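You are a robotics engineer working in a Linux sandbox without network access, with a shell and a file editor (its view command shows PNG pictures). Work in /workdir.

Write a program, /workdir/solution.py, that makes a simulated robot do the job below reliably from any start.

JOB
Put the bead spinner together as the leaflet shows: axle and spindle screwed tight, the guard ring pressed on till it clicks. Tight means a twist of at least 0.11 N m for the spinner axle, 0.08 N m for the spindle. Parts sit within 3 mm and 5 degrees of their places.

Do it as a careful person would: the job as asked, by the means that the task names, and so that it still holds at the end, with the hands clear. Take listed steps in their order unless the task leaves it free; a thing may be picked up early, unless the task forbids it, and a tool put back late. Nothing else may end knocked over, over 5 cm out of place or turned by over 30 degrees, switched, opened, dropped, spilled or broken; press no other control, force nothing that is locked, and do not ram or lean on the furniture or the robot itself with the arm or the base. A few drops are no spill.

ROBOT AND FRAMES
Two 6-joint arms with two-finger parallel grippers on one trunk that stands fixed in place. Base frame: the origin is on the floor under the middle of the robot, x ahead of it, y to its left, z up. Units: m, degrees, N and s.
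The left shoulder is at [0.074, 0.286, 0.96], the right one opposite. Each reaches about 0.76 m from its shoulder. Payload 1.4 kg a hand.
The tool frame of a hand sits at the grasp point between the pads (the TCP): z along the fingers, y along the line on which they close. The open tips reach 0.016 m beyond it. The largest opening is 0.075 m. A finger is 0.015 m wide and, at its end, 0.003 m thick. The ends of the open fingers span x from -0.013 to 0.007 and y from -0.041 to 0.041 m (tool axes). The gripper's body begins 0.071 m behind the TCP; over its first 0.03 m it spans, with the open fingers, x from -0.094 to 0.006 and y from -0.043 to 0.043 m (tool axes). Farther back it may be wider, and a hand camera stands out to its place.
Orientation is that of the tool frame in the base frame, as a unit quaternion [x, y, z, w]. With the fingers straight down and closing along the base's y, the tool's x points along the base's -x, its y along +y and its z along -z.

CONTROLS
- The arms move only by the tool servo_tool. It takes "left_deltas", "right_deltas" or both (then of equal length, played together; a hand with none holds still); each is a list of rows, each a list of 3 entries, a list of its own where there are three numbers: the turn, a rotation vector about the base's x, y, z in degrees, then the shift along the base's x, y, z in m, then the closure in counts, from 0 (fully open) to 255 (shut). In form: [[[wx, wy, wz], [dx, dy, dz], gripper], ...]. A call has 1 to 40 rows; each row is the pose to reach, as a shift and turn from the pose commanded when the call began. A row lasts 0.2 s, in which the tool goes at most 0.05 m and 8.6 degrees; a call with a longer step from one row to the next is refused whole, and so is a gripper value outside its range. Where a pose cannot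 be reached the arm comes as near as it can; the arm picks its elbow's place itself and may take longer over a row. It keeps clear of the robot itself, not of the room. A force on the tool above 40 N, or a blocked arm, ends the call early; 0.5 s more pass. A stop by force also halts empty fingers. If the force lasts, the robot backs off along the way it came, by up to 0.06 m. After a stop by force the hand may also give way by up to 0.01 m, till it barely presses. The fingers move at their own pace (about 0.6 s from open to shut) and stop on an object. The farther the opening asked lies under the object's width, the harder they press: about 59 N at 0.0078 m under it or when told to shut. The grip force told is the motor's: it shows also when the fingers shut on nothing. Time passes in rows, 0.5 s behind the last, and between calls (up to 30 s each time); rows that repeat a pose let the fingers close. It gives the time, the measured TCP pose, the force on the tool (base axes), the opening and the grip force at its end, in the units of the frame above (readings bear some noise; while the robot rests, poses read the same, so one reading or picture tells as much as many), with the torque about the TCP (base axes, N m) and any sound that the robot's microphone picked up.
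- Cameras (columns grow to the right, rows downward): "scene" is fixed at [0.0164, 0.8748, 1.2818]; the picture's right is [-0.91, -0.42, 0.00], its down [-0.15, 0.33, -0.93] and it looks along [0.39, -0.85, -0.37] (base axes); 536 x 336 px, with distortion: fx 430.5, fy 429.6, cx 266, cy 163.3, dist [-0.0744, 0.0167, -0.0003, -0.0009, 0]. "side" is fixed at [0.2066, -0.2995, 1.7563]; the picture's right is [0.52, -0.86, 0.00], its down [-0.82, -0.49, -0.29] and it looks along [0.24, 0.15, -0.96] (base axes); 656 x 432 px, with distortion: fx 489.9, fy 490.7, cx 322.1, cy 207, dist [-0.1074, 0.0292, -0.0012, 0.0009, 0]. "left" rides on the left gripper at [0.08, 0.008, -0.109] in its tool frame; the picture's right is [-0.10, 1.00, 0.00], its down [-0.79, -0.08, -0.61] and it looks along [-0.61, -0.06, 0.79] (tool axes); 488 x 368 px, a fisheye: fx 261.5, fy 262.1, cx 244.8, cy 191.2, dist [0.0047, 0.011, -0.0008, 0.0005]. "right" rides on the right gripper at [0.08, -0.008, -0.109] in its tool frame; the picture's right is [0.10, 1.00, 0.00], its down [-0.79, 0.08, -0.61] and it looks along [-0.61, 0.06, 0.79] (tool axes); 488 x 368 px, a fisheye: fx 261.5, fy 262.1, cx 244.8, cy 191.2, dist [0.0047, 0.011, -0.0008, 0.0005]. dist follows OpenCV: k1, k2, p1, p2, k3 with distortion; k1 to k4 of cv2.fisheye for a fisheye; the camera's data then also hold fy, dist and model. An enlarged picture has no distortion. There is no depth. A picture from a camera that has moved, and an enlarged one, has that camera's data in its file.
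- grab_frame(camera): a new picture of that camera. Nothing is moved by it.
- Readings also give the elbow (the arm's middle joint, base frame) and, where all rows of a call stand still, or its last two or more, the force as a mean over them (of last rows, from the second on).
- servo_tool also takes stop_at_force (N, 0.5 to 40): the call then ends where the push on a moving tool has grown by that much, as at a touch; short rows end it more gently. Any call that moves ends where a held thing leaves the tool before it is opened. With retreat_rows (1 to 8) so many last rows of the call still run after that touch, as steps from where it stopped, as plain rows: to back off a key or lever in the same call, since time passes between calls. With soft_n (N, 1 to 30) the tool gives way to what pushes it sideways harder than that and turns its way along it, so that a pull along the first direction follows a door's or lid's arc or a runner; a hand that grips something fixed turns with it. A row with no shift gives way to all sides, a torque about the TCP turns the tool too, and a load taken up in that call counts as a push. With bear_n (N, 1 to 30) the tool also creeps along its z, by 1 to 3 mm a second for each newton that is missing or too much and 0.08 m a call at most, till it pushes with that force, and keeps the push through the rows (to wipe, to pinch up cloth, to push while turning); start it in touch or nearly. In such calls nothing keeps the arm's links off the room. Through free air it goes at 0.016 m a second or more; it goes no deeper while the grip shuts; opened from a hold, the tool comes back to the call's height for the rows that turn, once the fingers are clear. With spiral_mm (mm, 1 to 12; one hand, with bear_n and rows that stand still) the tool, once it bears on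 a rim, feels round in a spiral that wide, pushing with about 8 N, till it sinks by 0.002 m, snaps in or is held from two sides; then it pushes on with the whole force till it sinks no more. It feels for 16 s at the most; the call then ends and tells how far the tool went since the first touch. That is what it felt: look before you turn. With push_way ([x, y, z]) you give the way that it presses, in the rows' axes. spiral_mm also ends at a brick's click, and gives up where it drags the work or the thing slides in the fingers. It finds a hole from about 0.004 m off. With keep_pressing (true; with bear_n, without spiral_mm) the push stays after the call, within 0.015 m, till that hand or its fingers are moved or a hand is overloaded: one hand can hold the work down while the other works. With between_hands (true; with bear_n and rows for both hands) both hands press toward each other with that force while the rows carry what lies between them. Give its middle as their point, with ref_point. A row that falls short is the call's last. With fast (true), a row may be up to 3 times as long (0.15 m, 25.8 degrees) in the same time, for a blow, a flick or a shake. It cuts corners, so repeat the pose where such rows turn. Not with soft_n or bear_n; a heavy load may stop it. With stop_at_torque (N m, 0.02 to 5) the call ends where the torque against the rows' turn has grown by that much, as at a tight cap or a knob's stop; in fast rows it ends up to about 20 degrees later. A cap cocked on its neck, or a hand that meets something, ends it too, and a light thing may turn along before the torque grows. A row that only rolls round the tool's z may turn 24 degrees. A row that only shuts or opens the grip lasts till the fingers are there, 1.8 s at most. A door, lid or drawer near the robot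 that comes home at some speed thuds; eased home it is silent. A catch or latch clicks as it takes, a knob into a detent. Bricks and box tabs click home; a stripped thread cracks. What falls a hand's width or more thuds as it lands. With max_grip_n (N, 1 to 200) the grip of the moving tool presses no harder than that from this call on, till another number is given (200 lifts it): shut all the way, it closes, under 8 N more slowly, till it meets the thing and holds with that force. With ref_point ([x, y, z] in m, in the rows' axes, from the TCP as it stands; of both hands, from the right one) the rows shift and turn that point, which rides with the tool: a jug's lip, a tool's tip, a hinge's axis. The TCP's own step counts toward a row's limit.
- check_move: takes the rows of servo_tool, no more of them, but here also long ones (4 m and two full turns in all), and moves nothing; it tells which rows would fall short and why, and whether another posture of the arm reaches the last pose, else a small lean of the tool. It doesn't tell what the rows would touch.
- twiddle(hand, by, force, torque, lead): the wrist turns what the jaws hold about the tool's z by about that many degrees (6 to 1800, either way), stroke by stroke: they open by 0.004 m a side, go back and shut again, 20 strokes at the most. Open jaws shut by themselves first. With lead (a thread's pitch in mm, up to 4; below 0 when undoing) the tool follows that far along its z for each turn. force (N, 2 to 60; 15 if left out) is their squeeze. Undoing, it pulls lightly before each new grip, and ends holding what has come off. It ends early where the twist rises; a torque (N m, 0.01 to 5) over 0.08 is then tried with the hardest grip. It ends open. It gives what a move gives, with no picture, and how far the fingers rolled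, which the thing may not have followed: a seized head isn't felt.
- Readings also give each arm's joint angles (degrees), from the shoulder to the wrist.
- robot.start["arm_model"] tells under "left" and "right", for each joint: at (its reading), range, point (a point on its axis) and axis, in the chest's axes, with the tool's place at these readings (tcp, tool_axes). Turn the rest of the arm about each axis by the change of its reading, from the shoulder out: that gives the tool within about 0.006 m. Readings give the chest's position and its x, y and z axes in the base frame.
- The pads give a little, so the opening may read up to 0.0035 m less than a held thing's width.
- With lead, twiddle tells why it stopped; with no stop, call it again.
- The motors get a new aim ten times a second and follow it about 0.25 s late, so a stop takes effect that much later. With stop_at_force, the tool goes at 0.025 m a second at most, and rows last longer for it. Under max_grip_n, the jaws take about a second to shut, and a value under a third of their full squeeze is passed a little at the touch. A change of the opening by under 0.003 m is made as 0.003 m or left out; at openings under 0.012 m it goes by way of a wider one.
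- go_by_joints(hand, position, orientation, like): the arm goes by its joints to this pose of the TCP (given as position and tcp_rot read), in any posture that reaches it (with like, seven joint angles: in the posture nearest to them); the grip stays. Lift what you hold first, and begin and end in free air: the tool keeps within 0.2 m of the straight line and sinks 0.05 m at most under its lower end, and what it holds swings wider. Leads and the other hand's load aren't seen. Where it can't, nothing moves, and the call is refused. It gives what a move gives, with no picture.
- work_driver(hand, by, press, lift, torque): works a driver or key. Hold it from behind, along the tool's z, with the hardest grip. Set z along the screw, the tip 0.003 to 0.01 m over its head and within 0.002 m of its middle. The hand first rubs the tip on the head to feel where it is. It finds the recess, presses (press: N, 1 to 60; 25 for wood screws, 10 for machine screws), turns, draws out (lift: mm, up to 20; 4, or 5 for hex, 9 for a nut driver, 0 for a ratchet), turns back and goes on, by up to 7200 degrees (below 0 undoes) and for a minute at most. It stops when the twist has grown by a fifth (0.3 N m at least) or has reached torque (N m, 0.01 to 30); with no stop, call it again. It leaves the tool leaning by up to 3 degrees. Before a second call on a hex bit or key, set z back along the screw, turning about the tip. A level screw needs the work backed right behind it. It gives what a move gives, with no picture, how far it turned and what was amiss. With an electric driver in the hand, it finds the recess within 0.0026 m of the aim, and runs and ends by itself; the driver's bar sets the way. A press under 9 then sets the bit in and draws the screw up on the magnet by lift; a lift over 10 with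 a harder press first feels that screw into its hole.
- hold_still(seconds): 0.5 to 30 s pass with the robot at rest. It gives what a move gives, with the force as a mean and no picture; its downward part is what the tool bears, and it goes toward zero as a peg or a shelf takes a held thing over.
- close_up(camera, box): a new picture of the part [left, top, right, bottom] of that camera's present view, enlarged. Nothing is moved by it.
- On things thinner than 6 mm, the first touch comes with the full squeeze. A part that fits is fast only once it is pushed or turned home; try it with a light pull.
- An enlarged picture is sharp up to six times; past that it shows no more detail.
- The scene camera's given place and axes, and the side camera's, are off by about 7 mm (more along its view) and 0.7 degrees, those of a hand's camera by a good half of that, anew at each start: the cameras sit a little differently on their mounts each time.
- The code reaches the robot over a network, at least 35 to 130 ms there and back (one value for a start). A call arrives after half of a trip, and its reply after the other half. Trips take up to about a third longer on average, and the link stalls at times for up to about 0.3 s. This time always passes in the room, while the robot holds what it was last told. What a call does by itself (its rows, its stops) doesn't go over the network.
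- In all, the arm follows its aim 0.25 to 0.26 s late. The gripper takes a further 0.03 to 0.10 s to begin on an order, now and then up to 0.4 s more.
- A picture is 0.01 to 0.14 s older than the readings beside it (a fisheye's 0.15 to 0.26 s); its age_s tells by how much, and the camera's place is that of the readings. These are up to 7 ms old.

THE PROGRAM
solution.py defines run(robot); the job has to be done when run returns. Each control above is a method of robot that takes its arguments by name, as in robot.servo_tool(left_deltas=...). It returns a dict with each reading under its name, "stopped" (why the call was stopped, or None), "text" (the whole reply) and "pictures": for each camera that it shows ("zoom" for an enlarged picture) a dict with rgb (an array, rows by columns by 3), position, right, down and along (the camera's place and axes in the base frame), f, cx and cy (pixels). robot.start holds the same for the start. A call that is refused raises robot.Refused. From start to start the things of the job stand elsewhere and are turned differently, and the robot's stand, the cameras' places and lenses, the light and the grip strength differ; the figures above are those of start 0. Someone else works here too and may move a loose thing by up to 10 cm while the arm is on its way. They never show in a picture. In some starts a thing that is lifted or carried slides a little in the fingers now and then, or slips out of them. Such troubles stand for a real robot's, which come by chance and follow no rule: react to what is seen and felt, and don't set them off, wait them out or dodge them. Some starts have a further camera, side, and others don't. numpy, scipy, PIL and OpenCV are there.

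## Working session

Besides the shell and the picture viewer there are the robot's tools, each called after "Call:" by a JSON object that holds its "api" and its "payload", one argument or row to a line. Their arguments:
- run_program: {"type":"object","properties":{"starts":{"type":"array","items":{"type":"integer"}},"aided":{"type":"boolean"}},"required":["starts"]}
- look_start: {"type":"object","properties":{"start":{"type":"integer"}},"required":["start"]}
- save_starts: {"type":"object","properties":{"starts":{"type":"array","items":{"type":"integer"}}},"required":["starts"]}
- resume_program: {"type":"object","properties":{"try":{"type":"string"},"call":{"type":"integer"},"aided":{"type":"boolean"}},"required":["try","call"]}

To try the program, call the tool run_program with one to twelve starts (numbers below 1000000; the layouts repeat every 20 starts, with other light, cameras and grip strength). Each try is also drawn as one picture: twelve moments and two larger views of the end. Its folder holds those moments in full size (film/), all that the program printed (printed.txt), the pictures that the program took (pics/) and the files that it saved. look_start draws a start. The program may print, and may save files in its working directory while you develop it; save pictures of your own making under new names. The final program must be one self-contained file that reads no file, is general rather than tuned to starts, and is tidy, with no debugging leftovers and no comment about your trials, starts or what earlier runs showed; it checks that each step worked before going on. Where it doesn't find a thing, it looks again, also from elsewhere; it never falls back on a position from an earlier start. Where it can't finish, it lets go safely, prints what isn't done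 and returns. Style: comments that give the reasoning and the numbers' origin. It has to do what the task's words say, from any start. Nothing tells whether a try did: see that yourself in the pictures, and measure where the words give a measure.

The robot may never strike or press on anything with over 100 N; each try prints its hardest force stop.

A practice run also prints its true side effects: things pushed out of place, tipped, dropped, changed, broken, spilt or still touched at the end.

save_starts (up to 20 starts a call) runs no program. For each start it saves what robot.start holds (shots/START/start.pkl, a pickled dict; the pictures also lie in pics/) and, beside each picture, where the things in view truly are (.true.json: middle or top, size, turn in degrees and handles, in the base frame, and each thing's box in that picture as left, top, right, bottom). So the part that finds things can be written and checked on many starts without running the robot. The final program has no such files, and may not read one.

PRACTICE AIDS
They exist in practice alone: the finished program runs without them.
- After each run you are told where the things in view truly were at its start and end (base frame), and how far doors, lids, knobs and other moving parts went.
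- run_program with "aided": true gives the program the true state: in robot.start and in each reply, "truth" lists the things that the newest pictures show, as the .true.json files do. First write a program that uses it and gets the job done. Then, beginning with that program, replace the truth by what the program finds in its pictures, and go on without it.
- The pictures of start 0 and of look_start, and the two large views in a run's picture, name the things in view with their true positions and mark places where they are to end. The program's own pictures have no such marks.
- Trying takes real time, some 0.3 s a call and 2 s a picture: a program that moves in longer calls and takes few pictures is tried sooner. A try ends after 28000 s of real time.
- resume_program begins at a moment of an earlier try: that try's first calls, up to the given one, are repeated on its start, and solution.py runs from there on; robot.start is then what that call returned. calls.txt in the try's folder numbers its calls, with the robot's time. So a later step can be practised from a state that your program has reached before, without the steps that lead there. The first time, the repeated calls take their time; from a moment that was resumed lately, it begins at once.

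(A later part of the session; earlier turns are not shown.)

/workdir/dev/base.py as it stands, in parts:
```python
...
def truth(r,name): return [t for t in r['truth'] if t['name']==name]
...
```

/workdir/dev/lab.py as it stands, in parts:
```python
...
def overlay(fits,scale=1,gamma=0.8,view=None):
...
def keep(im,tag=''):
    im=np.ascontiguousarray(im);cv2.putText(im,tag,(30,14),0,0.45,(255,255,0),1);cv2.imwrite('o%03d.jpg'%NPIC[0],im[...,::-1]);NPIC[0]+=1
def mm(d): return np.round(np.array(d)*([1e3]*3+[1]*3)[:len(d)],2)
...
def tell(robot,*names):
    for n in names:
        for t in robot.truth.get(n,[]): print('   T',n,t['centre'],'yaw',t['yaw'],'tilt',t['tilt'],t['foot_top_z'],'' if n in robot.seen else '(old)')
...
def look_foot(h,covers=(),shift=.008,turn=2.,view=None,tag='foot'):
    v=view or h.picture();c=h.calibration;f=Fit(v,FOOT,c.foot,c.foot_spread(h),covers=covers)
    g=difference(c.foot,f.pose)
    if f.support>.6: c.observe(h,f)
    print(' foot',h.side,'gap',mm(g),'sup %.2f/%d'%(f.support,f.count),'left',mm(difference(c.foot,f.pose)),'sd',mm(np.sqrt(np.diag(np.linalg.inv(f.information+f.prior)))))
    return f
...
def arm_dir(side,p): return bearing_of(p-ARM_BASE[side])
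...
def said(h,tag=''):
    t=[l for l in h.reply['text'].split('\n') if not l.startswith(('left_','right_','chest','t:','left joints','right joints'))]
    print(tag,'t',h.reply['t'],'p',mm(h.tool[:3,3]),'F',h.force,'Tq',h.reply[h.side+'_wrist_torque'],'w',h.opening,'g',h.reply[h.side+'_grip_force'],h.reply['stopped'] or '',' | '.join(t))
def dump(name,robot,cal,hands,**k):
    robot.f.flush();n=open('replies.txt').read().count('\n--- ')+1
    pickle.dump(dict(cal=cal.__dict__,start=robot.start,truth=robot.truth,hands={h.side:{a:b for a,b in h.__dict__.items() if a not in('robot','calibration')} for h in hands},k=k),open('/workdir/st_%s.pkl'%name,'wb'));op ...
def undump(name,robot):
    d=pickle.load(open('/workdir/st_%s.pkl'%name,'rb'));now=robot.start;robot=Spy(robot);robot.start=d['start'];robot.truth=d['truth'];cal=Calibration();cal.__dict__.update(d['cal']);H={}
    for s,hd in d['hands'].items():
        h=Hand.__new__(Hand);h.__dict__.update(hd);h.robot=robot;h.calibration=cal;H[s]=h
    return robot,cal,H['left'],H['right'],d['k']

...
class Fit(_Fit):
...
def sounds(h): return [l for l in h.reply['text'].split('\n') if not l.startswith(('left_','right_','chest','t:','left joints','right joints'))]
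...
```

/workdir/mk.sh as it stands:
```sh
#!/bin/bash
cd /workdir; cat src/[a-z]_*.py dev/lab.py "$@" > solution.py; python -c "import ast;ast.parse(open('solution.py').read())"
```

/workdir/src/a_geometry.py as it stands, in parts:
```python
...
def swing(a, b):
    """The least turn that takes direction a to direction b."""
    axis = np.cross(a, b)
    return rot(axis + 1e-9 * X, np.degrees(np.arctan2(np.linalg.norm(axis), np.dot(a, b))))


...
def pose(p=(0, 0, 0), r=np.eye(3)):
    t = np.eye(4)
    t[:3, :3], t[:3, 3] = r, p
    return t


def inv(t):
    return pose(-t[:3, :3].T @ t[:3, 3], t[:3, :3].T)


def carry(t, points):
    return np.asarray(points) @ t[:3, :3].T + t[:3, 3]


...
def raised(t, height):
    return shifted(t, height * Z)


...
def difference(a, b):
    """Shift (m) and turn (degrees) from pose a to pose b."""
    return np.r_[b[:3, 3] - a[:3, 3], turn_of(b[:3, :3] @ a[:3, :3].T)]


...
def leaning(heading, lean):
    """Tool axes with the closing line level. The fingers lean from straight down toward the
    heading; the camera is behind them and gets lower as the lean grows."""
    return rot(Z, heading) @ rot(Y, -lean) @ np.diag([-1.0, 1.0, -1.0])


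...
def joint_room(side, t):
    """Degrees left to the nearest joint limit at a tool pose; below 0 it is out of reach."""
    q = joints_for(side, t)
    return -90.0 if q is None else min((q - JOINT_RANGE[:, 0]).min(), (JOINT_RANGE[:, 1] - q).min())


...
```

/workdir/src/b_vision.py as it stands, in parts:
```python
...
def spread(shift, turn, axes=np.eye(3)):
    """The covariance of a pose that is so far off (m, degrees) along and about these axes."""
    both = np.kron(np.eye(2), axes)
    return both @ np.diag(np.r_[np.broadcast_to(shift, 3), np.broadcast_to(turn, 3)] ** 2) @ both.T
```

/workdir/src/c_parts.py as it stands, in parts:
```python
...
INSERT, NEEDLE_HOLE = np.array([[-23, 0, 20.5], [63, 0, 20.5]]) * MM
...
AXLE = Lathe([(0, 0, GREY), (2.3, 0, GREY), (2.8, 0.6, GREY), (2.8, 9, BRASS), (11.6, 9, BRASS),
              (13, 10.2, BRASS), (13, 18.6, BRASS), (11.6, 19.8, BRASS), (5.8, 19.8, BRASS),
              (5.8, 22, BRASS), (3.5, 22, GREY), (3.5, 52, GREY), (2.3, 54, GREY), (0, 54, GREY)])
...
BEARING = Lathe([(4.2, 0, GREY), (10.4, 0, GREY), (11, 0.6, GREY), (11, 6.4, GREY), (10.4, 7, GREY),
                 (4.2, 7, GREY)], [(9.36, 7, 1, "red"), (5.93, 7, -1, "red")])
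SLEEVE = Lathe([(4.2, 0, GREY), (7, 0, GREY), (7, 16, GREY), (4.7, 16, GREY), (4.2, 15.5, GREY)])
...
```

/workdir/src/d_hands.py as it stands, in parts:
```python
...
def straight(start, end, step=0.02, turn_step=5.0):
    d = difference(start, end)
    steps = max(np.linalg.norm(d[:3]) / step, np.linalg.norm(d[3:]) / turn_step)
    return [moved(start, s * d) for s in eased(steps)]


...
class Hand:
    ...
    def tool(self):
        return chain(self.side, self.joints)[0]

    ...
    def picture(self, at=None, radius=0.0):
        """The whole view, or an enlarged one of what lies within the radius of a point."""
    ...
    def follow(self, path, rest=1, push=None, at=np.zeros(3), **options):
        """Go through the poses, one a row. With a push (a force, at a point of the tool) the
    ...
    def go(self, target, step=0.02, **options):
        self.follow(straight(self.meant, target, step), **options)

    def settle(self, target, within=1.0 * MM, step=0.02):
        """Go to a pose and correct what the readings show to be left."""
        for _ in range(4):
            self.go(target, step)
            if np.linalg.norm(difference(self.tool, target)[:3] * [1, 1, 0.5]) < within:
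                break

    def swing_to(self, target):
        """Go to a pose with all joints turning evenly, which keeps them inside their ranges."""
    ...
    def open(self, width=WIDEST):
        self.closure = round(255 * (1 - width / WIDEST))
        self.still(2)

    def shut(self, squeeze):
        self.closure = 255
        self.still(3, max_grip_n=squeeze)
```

```bash
cd /workdir; ls v | head -50; ls start0/pics; cat tr.py; python tr.py 10 2>/dev/null | head -40; cat ov.sh; cat mont.py
```

```text
a1.png
a2.png
a3.png
c0.png
c1.png
cal.pkl
cal_004_start10.png
cal_004_start16.png
f1.png
f2.png
f3.png
f4.png
g.png
id.png
p1.png
pr.png
000_left.json
000_left.png
000_right.json
000_right.png
000_scene.json
000_scene.png
000_side.json
000_side.png
import pickle,json,glob
for s in range(20):
    st=pickle.load(open(f'shots/{s}/start.pkl','rb'))
    th={}
    print('---',s,list(st['pictures'].keys()), st['left_position'],st['right_position'], st['chest position'], st['chest axes'][0])
    seen=[]
    for f in glob.glob(f'shots/{s}/pics/*.true.json'):
        for t in json.load(open(f))['things']:
            k=(t['name'],tuple(t['centre']))
            if k not in th: th[k]=t
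    for k,t in sorted(th.items()):
        if any(n in k[0] for n in ['spin','bear','spacer','needle','guard']):
            print('   ',t['name'],t['centre'],t['size'],t['yaw'],t['tilt'],t['foot_top_z'])
    print('    others:',sorted(set(k[0] for k in th if not any(n in k[0] for n in ['spin','bear','spacer','needle','guard']))))
--- 0 ['scene', 'right', 'left', 'side'] [0.2685, 0.0544, 0.96] [0.2571, -0.5881, 0.9612] [0.0, -0.0, 0.9601] [1.0, 0.0, 0.0]
    ball bearing [0.398, -0.24, 0.768] [0.022, 0.022, 0.007] 85.0 0 [0.765, 0.772]
    ball bearing [0.482, -0.247, 0.768] [0.022, 0.022, 0.007] 85.0 0 [0.765, 0.772]
    beading needle [0.569, -0.257, 0.796] [0.012, 0.026, 0.103] 105.0 0 [0.744, 0.847]
    guard ring [0.397, 0.102, 0.752] [0.107, 0.107, 0.024] 81.0 0 [0.74, 0.764]
    spacer sleeve [0.44, -0.244, 0.773] [0.014, 0.014, 0.016] 85.0 0 [0.765, 0.781]
    spindle [0.393, -0.148, 0.75] [0.024, 0.024, 0.072] 144.0 97 [0.731, 0.768]
    spinner axle [0.556, -0.364, 0.753] [0.026, 0.026, 0.054] 120.0 90 [0.74, 0.766]
    spinner bowl [0.546, 0.103, 0.77] [0.1, 0.1, 0.059] 86.0 0 [0.74, 0.799]
    spinner foot [0.55, -0.082, 0.75] [0.162, 0.116, 0.021] -90.0 0 [0.74, 0.761]
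    others: ['brake cheek', 'coil bridge', 'plain cheek', 'seed bead dish', 'warp spool']
--- 1 ['scene', 'right', 'left', 'side'] [0.3053, 0.136, 0.985] [0.2507, -0.4769, 0.9592] [0.0001, -0.0003, 0.96] [1.0, 0.0004, 0.0]
    ball bearing [0.378, -0.21, 0.768] [0.022, 0.022, 0.007] 81.0 0 [0.765, 0.772]
    ball bearing [0.461, -0.223, 0.768] [0.022, 0.022, 0.007] 81.0 0 [0.765, 0.772]
    beading needle [0.547, -0.238, 0.796] [0.012, 0.026, 0.103] 101.0 0 [0.744, 0.847]
    guard ring [0.392, 0.118, 0.752] [0.107, 0.107, 0.024] 91.0 0 [0.74, 0.764]
    spacer sleeve [0.419, -0.216, 0.773] [0.014, 0.014, 0.016] 81.0 0 [0.765, 0.781]
    spindle [0.367, -0.086, 0.75] [0.024, 0.024, 0.072] -90.0 97 [0.731, 0.768]
    spinner axle [0.395, 0.003, 0.753] [0.026, 0.026, 0.054] 45.0 90 [0.74, 0.766]
    spinner bowl [0.519, 0.178, 0.77] [0.1, 0.1, 0.059] 93.0 0 [0.74, 0.799]
    spinner foot [0.51, -0.037, 0.75] [0.162, 0.116, 0.021] -86.0 0 [0.74, 0.761]
    others: ['brake cheek', 'coil bridge', 'plain cheek', 'seed bead dish']
--- 2 ['scene', 'right', 'left', 'side'] [0.2668, 0.0548, 0.9612] [0.3252, -0.2239, 0.9608] [0.0001, -0.0002, 0.9599] [1.0, 0.0, 0.0]
    ball bearing [0.274, -0.211, 0.768] [0.022, 0.022, 0.007] 94.0 0 [0.765, 0.772]
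    ball bearing [0.358, -0.206, 0.768] [0.022, 0.022, 0.007] 94.0 0 [0.765, 0.772]
    beading needle [0.445, -0.203, 0.796] [0.012, 0.026, 0.103] 114.0 0 [0.744, 0.847]
    guard ring [0.287, 0.155, 0.752] [0.107, 0.107, 0.024] 90.0 0 [0.74, 0.764]
    spacer sleeve [0.316, -0.209, 0.773] [0.014, 0.014, 0.016] 94.0 0 [0.765, 0.781]
    spindle [0.237, -0.042, 0.75] [0.024, 0.024, 0.072] 90.0 97 [0.731, 0.768]
    spinner axle [0.324, -0.274, 0.753] [0.026, 0.026, 0.054] 11.0 90 [0.74, 0.766]
    spinner bowl [0.431, 0.178, 0.77] [0.1, 0.1, 0.059] 86.0 0 [0.74, 0.799]
    spinner foot [0.369, -0.037, 0.75] [0.162, 0.116, 0.021] -72.0 0 [0.74, 0.761]
    others: ['brake cheek', 'coil bridge', 'peg block', 'plain cheek']
--- 3 ['scene', 'right', 'left', 'side'] [0.2736, 0.0056, 0.9617] [0.2812, -0.3609, 0.9609] [-0.0001, -0.0, 0.9601] [1.0, 0.0, 0.0]
    ball bearing [0.328, -0.28, 0.768] [0.022, 0.022, 0.007] 90.0 0 [0.765, 0.772]
    ball bearing [0.412, -0.28, 0.768] [0.022, 0.022, 0.007] 90.0 0 [0.765, 0.772]
    beading needle [0.499, -0.282, 0.796] [0.012, 0.026, 0.103] 110.0 0 [0.744, 0.847]
    guard ring [0.339, 0.061, 0.752] [0.107, 0.107, 0.024] 100.0 0 [0.74, 0.764]
    spacer sleeve [0.37, -0.28, 0.773] [0.014, 0.014, 0.016] 90.0 0 [0.765, 0.781]
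    spindle [0.367, -0.385, 0.75] [0.024, 0.024, 0.072] -109.0 97 [0.731, 0.768]
#!/bin/bash
# ov.sh run out cols scale idx...
cd /workdir; d=$(ls -d runs/$1* | head -1); o=$2; c=$3; s=$4; shift 4
python mont.py v/$o.png $c $s $(for i in "$@"; do printf "$d/o%03d.jpg " $i; done) >/dev/null
import sys
from PIL import Image, ImageDraw
def mont(files,out,cols=2,scale=1.0,label=True):
    ims=[Image.open(f).convert('RGB') if isinstance(f,str) else Image.fromarray(f) for f in files]
    ims=[i.resize((int(i.width*scale),int(i.height*scale)),Image.LANCZOS) for i in ims]
    w=max(i.width for i in ims);h=max(i.height for i in ims)
    rows=(len(ims)+cols-1)//cols
    M=Image.new('RGB',(w*cols,h*rows))
    d=ImageDraw.Draw(M)
    for k,i in enumerate(ims):
        M.paste(i,((k%cols)*w,(k//cols)*h))
        if label: d.text(((k%cols)*w+3,(k//cols)*h+3),files[k][-32:] if isinstance(files[k],str) else str(k),fill=(255,255,0))
    M.save(out)
if __name__=='__main__':
    mont(sys.argv[4:],sys.argv[1],int(sys.argv[2]),float(sys.argv[3]))
```

Call:
{"api": "look_start", "payload": {
  "start": 10
}}

```text
t: 0.0
left_position: [0.2676, 0.0516, 1.0043]
left_tcp_rot: [0.001, 1.0, -0.005, 0.0]
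left_wrist_force: [0.2, 0.5, -0.4]
left_wrist_torque: [-0.02, 0.01, 0.07]
left_gripper_width: 0.0751
left_grip_force: 0.0
left_joint angles: [44.4, 18.1, 0.0, 78.1, 83.4, 89.5, 44.3]
left_elbow: [0.1331, 0.229, 1.211]
right_position: [0.3271, -0.2219, 0.9606]
right_tcp_rot: [0.001, 1.0, 0.002, 0.001]
right_wrist_force: [0.1, 1.1, 0.0]
right_wrist_torque: [0.01, -0.01, -0.01]
right_gripper_width: 0.0751
right_grip_force: 0.1
right_joint angles: [14.0, 10.6, 0.0, 97.3, 71.9, 89.8, 14.1]
right_elbow: [0.127, -0.2831, 1.2191]
chest position: [0.0001, -0.0, 0.96]
chest axes: [[1.0, 0.0, 0.0], [0.0, 1.0, 0.0], [0.0, 0.0, 1.0]]
pictures: runs/020_start10/pics/000_scene.png, runs/020_start10/pics/000_right.png, runs/020_start10/pics/000_left.png, runs/020_start10/pics/000_side.png
```

View /workdir/runs/020_start10/pics/000_side.png

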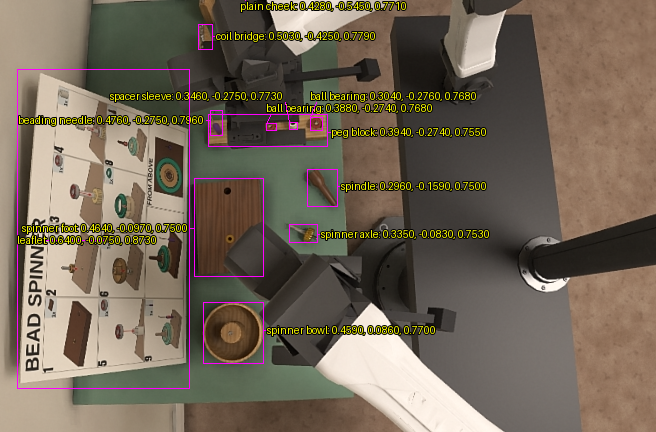

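View /workdir/runs/020_start10/pics/000_scene.png

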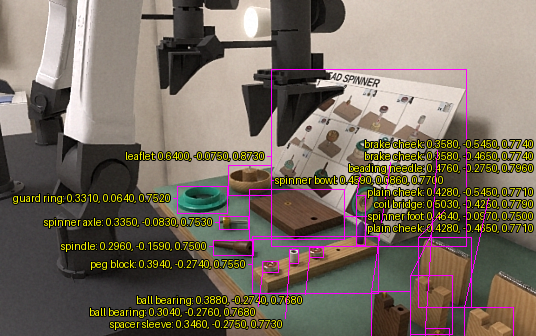

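```bash
cd /workdir; python tr.py | awk '/^--- 10 /,/^--- 11 /'; ls -la v pics | head -40
```

```text
--- 10 ['scene', 'right', 'left', 'side'] [0.2676, 0.0516, 1.0043] [0.3271, -0.2219, 0.9606] [0.0001, -0.0, 0.96] [1.0, 0.0, 0.0]
    ball bearing [0.304, -0.276, 0.768] [0.022, 0.022, 0.007] 91.0 0 [0.765, 0.772]
    ball bearing [0.388, -0.274, 0.768] [0.022, 0.022, 0.007] 91.0 0 [0.765, 0.772]
    beading needle [0.476, -0.275, 0.796] [0.012, 0.026, 0.103] 111.0 0 [0.744, 0.847]
    guard ring [0.331, 0.064, 0.752] [0.107, 0.107, 0.024] -84.0 0 [0.74, 0.764]
    spacer sleeve [0.346, -0.275, 0.773] [0.014, 0.014, 0.016] 91.0 0 [0.765, 0.781]
    spindle [0.296, -0.159, 0.75] [0.024, 0.024, 0.072] -178.0 97 [0.731, 0.768]
    spinner axle [0.335, -0.083, 0.753] [0.026, 0.026, 0.054] -11.0 90 [0.74, 0.766]
    spinner bowl [0.459, 0.086, 0.77] [0.1, 0.1, 0.059] 88.0 0 [0.74, 0.799]
    spinner foot [0.464, -0.097, 0.75] [0.162, 0.116, 0.021] -87.0 0 [0.74, 0.761]
    others: ['brake cheek', 'coil bridge', 'leaflet', 'peg block', 'plain cheek']
--- 11 ['scene', 'right', 'left', 'side'] [0.2682, 0.0555, 0.9612] [0.3381, -0.2023, 0.9602] [-0.0, -0.0001, 0.9599] [1.0, 0.0, 0.0]
pics:
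total 8
drwxr-xr-x 2 agent agent 4096 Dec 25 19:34 .
drwxr-xr-x 9 agent agent 4096 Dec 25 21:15 ..

v:
total 15496
drwxr-xr-x 2 agent agent    4096 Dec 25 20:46 .
drwxr-xr-x 9 agent agent    4096 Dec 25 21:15 ..
-rw-r--r-- 1 agent agent  963049 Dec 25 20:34 a1.png
-rw-r--r-- 1 agent agent  864551 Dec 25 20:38 a2.png
-rw-r--r-- 1 agent agent  433095 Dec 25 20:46 a3.png
-rw-r--r-- 1 agent agent 1024372 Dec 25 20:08 c0.png
-rw-r--r-- 1 agent agent  758300 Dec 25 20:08 c1.png
-rw-r--r-- 1 agent agent   24379 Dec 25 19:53 cal.pkl
-rw-r--r-- 1 agent agent 1316808 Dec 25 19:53 cal_004_start10.png
-rw-r--r-- 1 agent agent 1306794 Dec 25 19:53 cal_004_start16.png
-rw-r--r-- 1 agent agent  964828 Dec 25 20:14 f1.png
-rw-r--r-- 1 agent agent 1004525 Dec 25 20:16 f2.png
-rw-r--r-- 1 agent agent  195661 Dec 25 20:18 f3.png
-rw-r--r-- 1 agent agent  771408 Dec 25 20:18 f4.png
-rw-r--r-- 1 agent agent 1536264 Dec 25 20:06 g.png
-rw-r--r-- 1 agent agent   96558 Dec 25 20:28 id.png
-rw-r--r-- 1 agent agent 3296385 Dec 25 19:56 p1.png
-rw-r--r-- 1 agent agent 1263323 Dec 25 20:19 pr.png
```

```bash
cd /workdir; ls runs/002_start0 runs/002_start0/pics | head -60; ls runs/003_start0/pics | head -80 | tr '\n' ' '; cat dev/e1.py
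```

```text
runs/002_start0:
calls.txt
film
film.png
pics
printed.txt
solution.py

runs/002_start0/pics:
000_left.json
000_left.png
000_right.json
000_right.png
000_scene.json
000_scene.png
000_side.json
000_side.png
001_zoom.json
001_zoom.png
002_zoom.json
002_zoom.png
003_zoom.json
003_zoom.png
004_zoom.json
004_zoom.png
005_zoom.json
005_zoom.png
006_zoom.json
006_zoom.png
007_zoom.json
007_zoom.png
008_zoom.json
008_zoom.png
000_left.json 000_left.png 000_right.json 000_right.png 000_scene.json 000_scene.png 000_side.json 000_side.png 005_right.json 005_right.png 006_zoom.json 006_zoom.png 009_right.json 009_right.png 010_zoom.json 010_zoom.png 013_right.json 013_right.png 014_zoom.json 014_zoom.png 018_right.json 018_right.png 019_zoom.json 019_zoom.png 022_right.json 022_right.png 023_zoom.json 023_zoom.png 024_right.json 024_right.png 027_right.json 027_right.png 028_zoom.json 028_zoom.png def run(robot):
    print(os.getcwd(), os.listdir('.'), os.path.exists('/workdir/dev/base.py'))
    b=Bot(robot)
    h='right'
    t0=time.time()
    r=b.goto(h,[0.40,-0.25,0.96],DOWN); print(time.time()-t0, r['text'], r.keys(), list(r.get('pictures',{}).keys()))
    for p,R in [([0.55,-0.08,0.88],DOWN),([0.52,-0.08,0.83],DOWN),([0.52,-0.08,0.83],rz(45)@DOWN),([0.52,-0.08,0.83],rz(-45)@DOWN),([0.45,-0.08,0.86],DOWN)]:
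        r=b.goto(h,p,R); print(b.err(h,p,R), r['t'], b.last[h+'_joint angles'],b.last[h+'_wrist_force'])
        r=b.goto(h,p,R); print(b.err(h,p,R), r['t'])
        t0=time.time()
        b.snap(h); t1=time.time(); b.snap(h,[124,60,364,240]); print(t1-t0,time.time()-t1)
    r=robot.grab_frame(camera=h); print(r['text'],r.keys())
    b.grip[h]=255; b.rel(h,[0,0,0],hold=3); b.snap(h); b.snap(h,[184,140,304,230])
    b.save()
```

```bash
cd /workdir; python mont.py v/leaf.png 4 0.6 runs/002_start0/pics/00[1-8]_zoom.png; python -c "
from PIL import Image;print(Image.open('/workdir/v/leaf.png').size)"
```

```text
(1572, 524)
```

View /workdir/v/leaf.png

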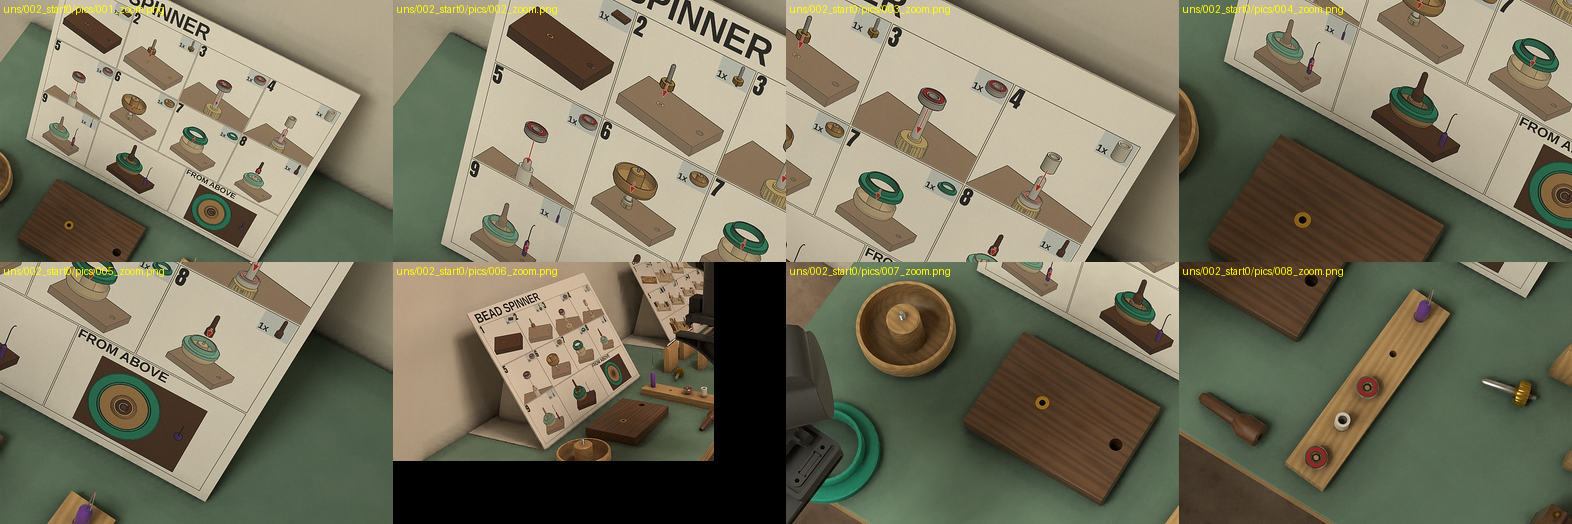

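```bash
cd /workdir; cat > dev/proto.py <<'EOF'

def tstand(t): return pose([t['centre'][0],t['centre'][1],t['foot_top_z'][0]])
def near(robot,name,p): return min(robot.truth[name],key=lambda t:np.linalg.norm(np.array(t['centre'])-p))
def zoomfit(h,shape,P,sp,covers=(),tag='',r=None):
    v=h.picture(carry(P,shape.middle),r or shape.size*.75);f=Fit(v,shape,P,sp,covers)
    print('  ',tag,mm(difference(P,f.pose)),'sup %.2f/%d'%(f.support,f.count),'sd',mm(np.sqrt(np.diag(np.linalg.inv(f.information+f.prior)))));keep(overlay([f]),tag);return f
def pick(h,shape,P,at,pad,hd,lean,width,squeeze=30,tag='',covers=()):
    def grasp(P): r=leaning(hd,lean);return pose(P[:3,3]+at-r@pad,r)
    print(tag,'room',joint_room(h.side,grasp(P)))
    h.swing_to(raised(grasp(P),.09));h.open(width)
    for up,sh in((.05,.006),(.02,.002)):
        h.settle(raised(grasp(P),up));f=zoomfit(h,shape,P,spread([sh,sh,.0015],[.7,.7,.01]),covers,tag);P=pose(f.pose[:3,3])
    T=grasp(P);h.go(T,.006);print('   down',mm(difference(T,h.tool)));G=inv(h.tool)@P
    h.shut(squeeze);said(h,'   shut');h.go(raised(h.tool,.025),.006);said(h,'   up');h.go(raised(h.meant,.05))
    return G
def axle_pose(cal): return pose(carry(cal.foot,INSERT)-.009*Z)
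def placing(G,hd,lean,p):
    r=leaning(hd,lean);r=swing(r@G[:3,2],Z)@r;return pose(p-r@G[:3,3],r)
EOF
cat > dev/x10.py <<'EOF'
def run(robot):
    robot,cal,L,R,k=undump('t2',robot)
    R.go(raised(R.meant,.07));LEAN=25
    for name,shape,p,mid,seat in(('ball bearing',BEARING,[.304,-.276,.768],.0035,.022),('spacer sleeve',SLEEVE,[.346,-.275,.773],.010,.029),('ball bearing',BEARING,[.388,-.274,.768],.0035,.045)):
        P=tstand(near(robot,name,p));tag=name[-7:]
        G=pick(R,shape,P,mid*Z,np.array([.001,0,.011]),0 if seat<.04 else 15,LEAN,shape.radius*2+.014,tag=tag)
        A=axle_pose(cal);hd=arm_dir('right',A[:3,3]);top=.054
        R.swing_to(placing(G,hd,LEAN,A[:3,3]+(top+.04)*Z));look_foot(R);A=axle_pose(cal)
        for up in(.02,.006):
            R.settle(placing(G,hd,LEAN,A[:3,3]+(top+up)*Z))
            f=zoomfit(R,shape,R.tool@G,spread(.0015,2),tag='held');G=inv(R.tool)@f.pose
            f=zoomfit(R,AXLE,A,spread(.002,[.5,.5,.01]),[(shape,R.tool@G)],tag='axle');A=pose(f.pose[:3,3])
        R.settle(placing(G,hd,LEAN,A[:3,3]+(top+.002)*Z),.0007);R.picture();tell(robot,name,'spinner axle');print('   est',mm((R.tool@G)[:3,3]),mm(A[:3,3]))
        dump('hover%d'%(seat*1000),robot,cal,[L,R],G=G,A=A)
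        for z in(top-.002,top-.006,(top-.006+seat+.003)/2,seat+.003):
            if z<seat: continue
            R.follow(straight(R.meant,placing(G,hd,LEAN,A[:3,3]+z*Z),.003),push=-1*Z,at=G[:3,3]);print('   at',z,mm((R.tool@G)[:3,3]-A[:3,3]),R.force,*sounds(R))
        v=R.picture(A[:3,3]+.03*Z,.04);keep(v.lens['rgb']);tell(robot,name)
        R.follow([R.tool]*2,push=np.zeros(3));R.open(shape.radius*2+.014);print(sounds(R));R.go(raised(R.tool,.05));v=R.picture(A[:3,3]+.03*Z,.04);keep(v.lens['rgb']);tell(robot,name,'spinner axle','spinner foot')
        R.go(raised(R.meant,.04));dump('on%d'%(seat*1000),robot,cal,[L,R])
EOF
./mk.sh dev/proto.py dev/x10.py
```

```text
(no output)
```

Call:
{"api": "resume_program", "payload": {
  "try": "018_start10",
  "call": 238,
  "aided": true
}}

```text
start 10: the program ran to its end; ended at 502 s after 117 calls; force stops 0; side effects: none; picture: runs/021_start10/film.png
truly, at the start (base frame, m): spinner foot middle [0.464, -0.097, 0.75], turned -87.0 degrees; ball bearing middle [0.388, -0.274, 0.768], turned 91.0 degrees; ball bearing middle [0.304, -0.276, 0.768], turned 91.0 degrees; spacer sleeve middle [0.346, -0.275, 0.773], turned 91.0 degrees; spinner bowl middle [0.459, 0.086, 0.77], turned 88.0 degrees; beading needle middle [0.476, -0.275, 0.796], turned 111.0 degrees; spinner axle middle [0.335, -0.083, 0.753], turned -11.0 degrees; guard ring middle [0.331, 0.064, 0.752], turned -84.0 degrees; spindle middle [0.296, -0.159, 0.75], turned -178.0 degrees; peg block middle [0.394, -0.274, 0.755], turned -89.0 degrees; brake cheek middle [0.358, -0.465, 0.774], turned -93.0 degrees; plain cheek middle [0.428, -0.465, 0.771], turned -86.0 degrees; coil bridge middle [0.503, -0.425, 0.779],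 turned 3.0 degrees; leaflet middle [0.64, -0.075, 0.873], turned -90.0 degrees; brake cheek middle [0.358, -0.545, 0.774], turned -87.0 degrees; plain cheek middle [0.428, -0.545, 0.771], turned -94.0 degrees
truly, at the end (base frame, m): spinner foot middle [0.457, -0.102, 0.75], turned -100.0 degrees; ball bearing middle [0.461, -0.08, 0.794], turned 103.0 degrees; ball bearing middle [0.303, -0.276, 0.768], turned 91.0 degrees; spacer sleeve middle [0.461, -0.08, 0.782], turned 120.0 degrees; spinner bowl middle [0.459, 0.086, 0.77], turned 88.0 degrees; beading needle middle [0.475, -0.275, 0.796], turned 111.0 degrees; spinner axle middle [0.461, -0.08, 0.779], turned -143.0 degrees; guard ring middle [0.331, 0.064, 0.752], turned -84.0 degrees; spindle middle [0.296, -0.159, 0.75], turned -178.0 degrees; leaflet middle [0.64, -0.075, 0.873], turned -90.0 degrees; peg block middle [0.393, -0.274, 0.755], turned -89.0 degrees; coil bridge middle [0.503, -0.425, 0.779], turned 3.0 degrees; plain cheek middle [0.428, -0.465, 0.771], turned -86.0 degrees; brake cheek middle [0.358, -0.465, 0.774], turned -93.0 degrees
[0.461, -0.08, 0.779] yaw -143.0 tilt 0 [0.752, 0.807] 
   est [459.11 -84.25 810.15] [458.46 -84.62 753.73]
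   at 0.052 [ 0.2  -0.43 50.67] [-1.2  0.8  0.2]
   at 0.048 [-0.08 -0.19 45.05] [0.  0.4 0.6]
   at 0.04 [ 0.06 -0.51 36.42] [-1.  -0.4  0.5]
   at 0.032 [ 0.19 -0.7  28.9 ] [0.5 0.9 0.3]
   T spacer sleeve [0.461, -0.08, 0.79] yaw 119.0 tilt 1 [0.781, 0.798] 
[]
   T spacer sleeve [0.461, -0.08, 0.782] yaw 119.0 tilt 0 [0.774, 0.79] 
   T spinner axle [0.461, -0.08, 0.779] yaw -143.0 tilt 0 [0.752, 0.807] 
   T spinner foot [0.457, -0.102, 0.75] yaw -100.0 tilt 0 [0.74, 0.761] 
bearing room 39.36739491719581
   bearing [-3.2  -5.42 -1.19 -0.36  0.27  0.  ] sup 0.65/403 sd [0.22 0.07 0.23 0.22 0.2  0.01]
   bearing [ 0.09  0.24 -0.36 -0.31  0.22  0.  ] sup 0.68/471 sd [0.21 0.08 0.16 0.15 0.15 0.01]
   down [ 2.36  0.18  0.85  0.08 -0.27  0.23]
   shut t 473.9 p [ 383.13 -280.26  777.47] F [-1.   0.1  1. ] Tq [0.0, 0.06, 0.02] w 0.0207 g 28.5  
   up t 475.9 p [ 381.36 -280.76  803.04] F [ 0.7 -1.1 -0.3] Tq [0.02, -0.02, 0.0] w 0.0207 g 28.0  
 foot right gap [ 0.67  0.78 -1.03  0.64  0.04 -0.23] sup 0.88/146 left [ 0.1  -0.06 -0.14  0.29 -0.02  0.12] sd [0.19 0.18 0.24 0.29 0.31 0.24]
   held [ 1.05  0.36  0.57 -0.6  -0.01 -0.  ] sup 0.91/423 sd [0.14 0.09 0.1  0.12 0.11 2.  ]
   axle [-1.88  0.5   1.67  0.24  0.28 -0.  ] sup 0.43/204 sd [0.22 0.18 0.36 0.21 0.27 0.01]
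   held [ 0.16 -0.18 -0.43  0.01  0.07  0.  ] sup 0.82/422 sd [0.17 0.11 0.12 0.12 0.12 2.  ]
   axle [ 0.51 -0.6   0.47  0.51 -0.03  0.  ] sup 0.40/190 sd [0.32 0.23 0.37 0.27 0.4  0.01]
   T ball bearing [0.461, -0.082, 0.812] yaw 104.0 tilt 0 [0.808, 0.815] 
   T ball bearing [0.303, -0.276, 0.768] yaw 91.0 tilt 0 [0.765, 0.772] 
   T spinner axle [0.461, -0.08, 0.779] yaw -143.0 tilt 0 [0.752, 0.807] 
   est [458.63 -85.75 809.46] [458.79 -84.89 753.64]
   at 0.052 [-0.14 -1.4  53.76] [-1.1  0.   1. ]
   at 0.048 [ 0.25  0.27 51.53] [ 0.1 -0.1  1.6]
   at 0.048 [ 0.25  0.27 51.53] [-0.6  0.8  0.7]
   at 0.048 [ 0.15  0.26 51.43] [-0.4 -0.2  1. ]
   T ball bearing [0.461, -0.08, 0.808] yaw 104.0 tilt 0 [0.804, 0.811] 
   T ball bearing [0.303, -0.276, 0.768] yaw 91.0 tilt 0 [0.765, 0.772] 
[]
   T ball bearing [0.461, -0.08, 0.794] yaw 103.0 tilt 0 [0.79, 0.797] 
   T ball bearing [0.303, -0.276, 0.768] yaw 91.0 tilt 0 [0.765, 0.772] 
   T spinner axle [0.461, -0.08, 0.779] yaw -143.0 tilt 0 [0.752, 0.807] 
   T spinner foot [0.457, -0.102, 0.75] yaw -100.0 tilt 0 [0.74, 0.761]
```

```bash
cd /workdir; cat runs/021_start10/printed.txt | head -60; ls runs/021_start10 | tr '\n' ' '; cat runs/021_start10/dumps.txt; ./ov.sh 021 o 4 0.8 0 1 2 3 4 5 6 7
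```

```text
bearing room 19.468321798860103
   bearing [-3.28 -4.19 -2.21 -0.25  0.36 -0.  ] sup 0.68/398 sd [0.22 0.03 0.21 0.23 0.19 0.01]
   bearing [-0.08 -1.06  0.01 -0.23  0.31 -0.  ] sup 0.73/470 sd [0.2  0.02 0.14 0.16 0.14 0.01]
   down [ 0.46  1.47 18.11  0.02 -0.22  0.04]
   shut t 395.9 p [ 296.47 -279.59  793.61] F [-0.8  0.3  0.7] Tq [0.0, 0.0, -0.06] w 0.0009 g 0.0  
   up t 396.7 p [ 296.47 -279.59  793.61] F [-0.2  0.7  0.2] Tq [-0.04, -0.01, -0.03] w 0.0009 g 0.0  right hand out of reach, approached as far as the arm can: row 1 (row 1: the arm would meet the robot's body; short by 0.013 m and 1.0 degrees)
 foot right gap [ 1.08  0.77 -1.06  0.56  0.1   0.07] sup 0.85/129 left [ 0.14 -0.08 -0.15  0.3   0.07  0.15] sd [0.24 0.22 0.29 0.34 0.32 0.25]
   held [-2.02  0.25 -3.2  -0.11  2.02  0.01] sup 0.05/477 sd [0.84 0.5  0.71 1.13 0.66 2.  ]
   axle [-1.41  1.14  1.71  0.36  0.31 -0.  ] sup 0.47/193 sd [0.21 0.16 0.34 0.17 0.22 0.01]
   held [ 2.48 -0.71  1.88  1.12  0.25 -0.01] sup 0.07/416 sd [0.63 0.38 0.49 1.02 0.55 2.  ]
   axle [0.52 0.1  0.71 0.48 0.06 0.  ] sup 0.46/191 sd [0.26 0.17 0.32 0.21 0.31 0.01]
   T ball bearing [0.388, -0.274, 0.768] yaw 91.0 tilt 0 [0.765, 0.772] 
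   T ball bearing [0.304, -0.276, 0.768] yaw 91.0 tilt 0 [0.765, 0.772] 
   T spinner axle [0.461, -0.08, 0.779] yaw -143.0 tilt 0 [0.752, 0.807] 
   est [459.15 -83.34 809.16] [458.36 -83.1  753.92]
   at 0.052 [-3.44 -1.95 48.27] [ 0.2 -0.3  0.3]
   at 0.048 [-4.46 -2.56 43.56] [-1.9 -0.2  0.9]
   at 0.036500000000000005 [-2.67 -2.13 37.23] [-1.4  0.8  2.4]
   at 0.024999999999999998 [-2.43 -1.75 35.82] [-3.3 -1.5 10.5]
   T ball bearing [0.388, -0.274, 0.768] yaw 91.0 tilt 0 [0.765, 0.772] 
   T ball bearing [0.304, -0.276, 0.768] yaw 91.0 tilt 0 [0.765, 0.772] 
[]
   T ball bearing [0.388, -0.274, 0.768] yaw 91.0 tilt 0 [0.765, 0.772] 
   T ball bearing [0.304, -0.276, 0.768] yaw 91.0 tilt 0 [0.765, 0.772] 
   T spinner axle [0.461, -0.08, 0.779] yaw -143.0 tilt 0 [0.752, 0.807] 
   T spinner foot [0.457, -0.102, 0.75] yaw -100.0 tilt 0 [0.74, 0.761] 
 sleeve room 29.4702994718985
    sleeve [-3.77 -5.5  -0.42 -0.35 -0.92 -0.  ] sup 0.98/178 sd [0.11 0.02 0.13 0.11 0.18 0.01]
    sleeve [-0.06 -0.12 -0.78 -0.26 -0.87  0.  ] sup 0.99/219 sd [0.1  0.02 0.08 0.1  0.16 0.01]
   down [ 4.62  0.15  0.9  -0.02 -0.59 -0.02]
   shut t 434.4 p [ 342.65 -280.57  784.78] F [0.3 0.4 1.8] Tq [0.0, 0.06, -0.01] w 0.013 g 28.9  
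   up t 436.4 p [ 344.34 -280.9   811.06] F [ 1.2  0.2 -0.8] Tq [0.01, 0.03, 0.03] w 0.013 g 29.9  
 foot right gap [ 0.4   1.27 -1.61  0.63  0.28  0.14] sup 0.88/137 left [ 0.15 -0.1  -0.15  0.31  0.14  0.17] sd [0.22 0.21 0.26 0.32 0.31 0.24]
   held [ 0.51  0.53  0.26  0.31 -0.46 -0.  ] sup 0.77/163 sd [0.08 0.05 0.06 0.12 0.13 2.  ]
   axle [-1.3   0.16  2.5   0.32  0.17 -0.  ] sup 0.48/197 sd [0.2  0.16 0.31 0.18 0.22 0.01]
   held [ 0.32 -0.57 -0.76 -0.   -0.07 -0.  ] sup 0.85/164 sd [0.08 0.06 0.07 0.13 0.13 2.  ]
   axle [-0.12 -0.32 -0.27  0.4  -0.14  0.  ] sup 0.47/200 sd [0.25 0.19 0.33 0.22 0.32 0.01]
   T spacer sleeve [0.461, -0.08, 0.817] yaw 119.0 tilt 1 [0.809, 0.825] 
   T spinner axle [0.461, -0.08, 0.779] yaw -143.0 tilt 0 [0.752, 0.807] 
   est [459.11 -84.25 810.15] [458.46 -84.62 753.73]
   at 0.052 [ 0.2  -0.43 50.67] [-1.2  0.8  0.2]
   at 0.048 [-0.08 -0.19 45.05] [0.  0.4 0.6]
   at 0.04 [ 0.06 -0.51 36.42] [-1.  -0.4  0.5]
   at 0.032 [ 0.19 -0.7  28.9 ] [0.5 0.9 0.3]
   T spacer sleeve [0.461, -0.08, 0.79] yaw 119.0 tilt 1 [0.781, 0.798] 
[]
   T spacer sleeve [0.461, -0.08, 0.782] yaw 119.0 tilt 0 [0.774, 0.79] 
   T spinner axle [0.461, -0.08, 0.779] yaw -143.0 tilt 0 [0.752, 0.807] 
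   T spinner foot [0.457, -0.102, 0.75] yaw -100.0 tilt 0 [0.74, 0.761] 
bearing room 39.36739491719581
   bearing [-3.2  -5.42 -1.19 -0.36  0.27  0.  ] sup 0.65/403 sd [0.22 0.07 0.23 0.22 0.2  0.01]
   bearing [ 0.09  0.24 -0.36 -0.31  0.22  0.  ] sup 0.68/471 sd [0.21 0.08 0.16 0.15 0.15 0.01]
   down [ 2.36  0.18  0.85  0.08 -0.27  0.23]
   shut t 473.9 p [ 383.13 -280.26  777.47] F [-1.   0.1  1. ] Tq [0.0, 0.06, 0.02] w 0.0207 g 28.5  
   up t 475.9 p [ 381.36 -280.76  803.04] F [ 0.7 -1.1 -0.3] Tq [0.02, -0.02, 0.0] w 0.0207 g 28.0  
 foot right gap [ 0.67  0.78 -1.03  0.64  0.04 -0.23] sup 0.88/146 left [ 0.1  -0.06 -0.14  0.29 -0.02  0.12] sd [0.19 0.18 0.24 0.29 0.31 0.24]
   held [ 1.05  0.36  0.57 -0.6  -0.01 -0.  ] sup 0.91/423 sd [0.14 0.09 0.1  0.12 0.11 2.  ]
   axle [-1.88  0.5   1.67  0.24  0.28 -0.  ] sup 0.43/204 sd [0.22 0.18 0.36 0.21 0.27 0.01]
   held [ 0.16 -0.18 -0.43  0.01  0.07  0.  ] sup 0.82/422 sd [0.17 0.11 0.12 0.12 0.12 2.  ]
   axle [ 0.51 -0.6   0.47  0.51 -0.03  0.  ] sup 0.40/190 sd [0.32 0.23 0.37 0.27 0.4  0.01]
calls.txt dumps.txt film film.png fits.pkl o000.jpg o001.jpg o002.jpg o003.jpg o004.jpg o005.jpg o006.jpg o007.jpg o008.jpg o009.jpg o010.jpg o011.jpg o012.jpg o013.jpg o014.jpg o015.jpg o016.jpg o017.jpg o018.jpg o019.jpg o020.jpg o021.jpg o022.jpg o023.jpg pics printed.txt replies.txt solution.py hover22 call 27 t 407.4
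on22 call 37 t 418.8
hover29 call 64 t 447.0
on29 call 74 t 458.0
hover45 call 107 t 492.1
on45 call 117 t 502.0
```

View /workdir/v/o.png

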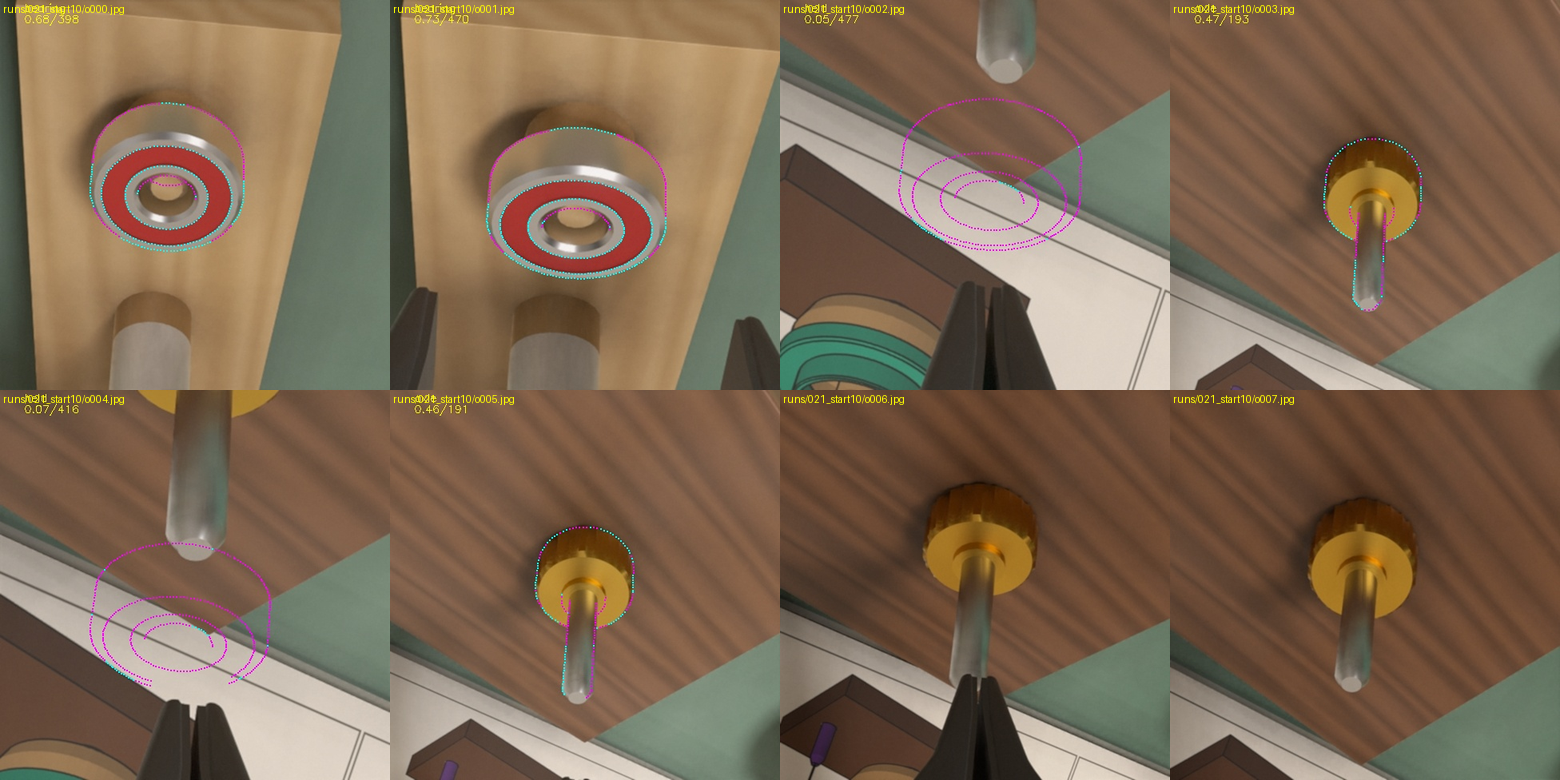

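```bash
cd /workdir; grep -n -A0 "^--- \|out of reach\|meet" runs/021_start10/replies.txt | cut -c1-260 | sed -n 1,60p; ./ov.sh 021 o 4 0.8 10 11 12 14 18 20 22 23
```

```text
1:--- servo_tool {'right_deltas': (6, array([ 0.1, -0.4, -0.1]), array([ 0.6, -0.3, 73.5]), 170)}
--
22:--- servo_tool {'right_deltas': (16, array([ -6. ,  10.9, -78.4]), array([-153.7, -186.2,   -4.2]), 170)}
--
43:--- servo_tool {'right_deltas': (2, array([0., 0., 0.]), array([0., 0., 0.]), 133)}
--
66:--- servo_tool {'right_deltas': (4, array([-0. ,  1.2, -0.2]), array([ -2.2,  -0.5, -45.9]), 133)}
--
87:--- servo_tool {'right_deltas': (2, array([ 0. , -0.4,  0.2]), array([-0.3,  0.7,  1.3]), 133)}
--
108:--- servo_tool {'right_deltas': (2, array([ 0.1, -0.2,  0.1]), array([0.5, 0.5, 1.3]), 133)}
--
129:--- servo_tool {'right_deltas': (2, array([-0.1, -0.2,  0.2]), array([0.6, 0.4, 1.1]), 133)}
--
150:--- close_up {'camera': 'right', 'box': [210, 66, 290, 146]}
--
152:--- servo_tool {'right_deltas': (4, array([0.2, 0. , 0.6]), array([ -3.1,  -3.5, -32.6]), 133)}
--
173:--- servo_tool {'right_deltas': (2, array([-0. ,  0.2, -0. ]), array([-0.9, -0.3, -2.4]), 133)}
--
194:--- close_up {'camera': 'right', 'box': [208, 100, 288, 180]}
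--
196:--- servo_tool {'right_deltas': (6, array([-0. ,  0.1, -0. ]), array([ -0.5,  -1.3, -20.6]), 133)}
--
214:right hand out of reach, approached as far as the arm can: row 2 (row 2: the arm would meet the robot's body; short by 0.006 m and 0.0 degrees)
--
218:--- servo_tool {'right_deltas': (3, array([0., 0., 0.]), array([0., 0., 0.]), 255), 'max_grip_n': 30}
--
241:--- servo_tool {'right_deltas': (11, array([-0.1,  1.2,  0.7]), array([-4.2,  1.3, 27.9]), 255)}
--
259:right hand out of reach, approached as far as the arm can: row 1 (row 1: the arm would meet the robot's body; short by 0.013 m and 1.0 degrees)
--
263:--- servo_tool {'right_deltas': (5, array([ 0. , -0.5, -0. ]), array([-3.6, -0.3, 76.7]), 255)}
--
284:--- servo_tool {'right_deltas': (12, array([-0.1,  0.3, 28. ]), array([158.6, 194.5,   8.7]), 255)}
--
305:--- grab_frame {'camera': 'right'}
--
307:--- servo_tool {'right_deltas': (3, array([ 0.2, -0.1, -0. ]), array([  2.1,   2.6, -22.7]), 255)}
--
328:--- servo_tool {'right_deltas': (2, array([-0.2,  0.2,  0.1]), array([-2.1,  0. ,  0.1]), 255)}
--
349:--- close_up {'camera': 'right', 'box': [206, 104, 286, 184]}
--
351:--- close_up {'camera': 'right', 'box': [187, 24, 313, 150]}
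--
353:--- servo_tool {'right_deltas': (2, array([ 0.2, -2.8,  0.1]), array([ 1.8,  1.8, -6.2]), 255)}
--
374:--- close_up {'camera': 'right', 'box': [209, 98, 289, 178]}
--
376:--- close_up {'camera': 'right', 'box': [184, 29, 318, 162]}
--
378:--- servo_tool {'right_deltas': (2, array([-1.5,  0.1, -0.1]), array([ -3.4,   0.3, -11.6]), 255)}
--
399:--- servo_tool {'right_deltas': (2, array([-0.2,  0.2, -0.1]), array([-1. , -0.6, -0.4]), 255)}
--
420:--- grab_frame {'camera': 'right'}
--
422:--- servo_tool {'right_deltas': (3, array([-0.3,  1.1,  0. ]), array([-3.8, -2. , -8.4]), 255)}
--
```

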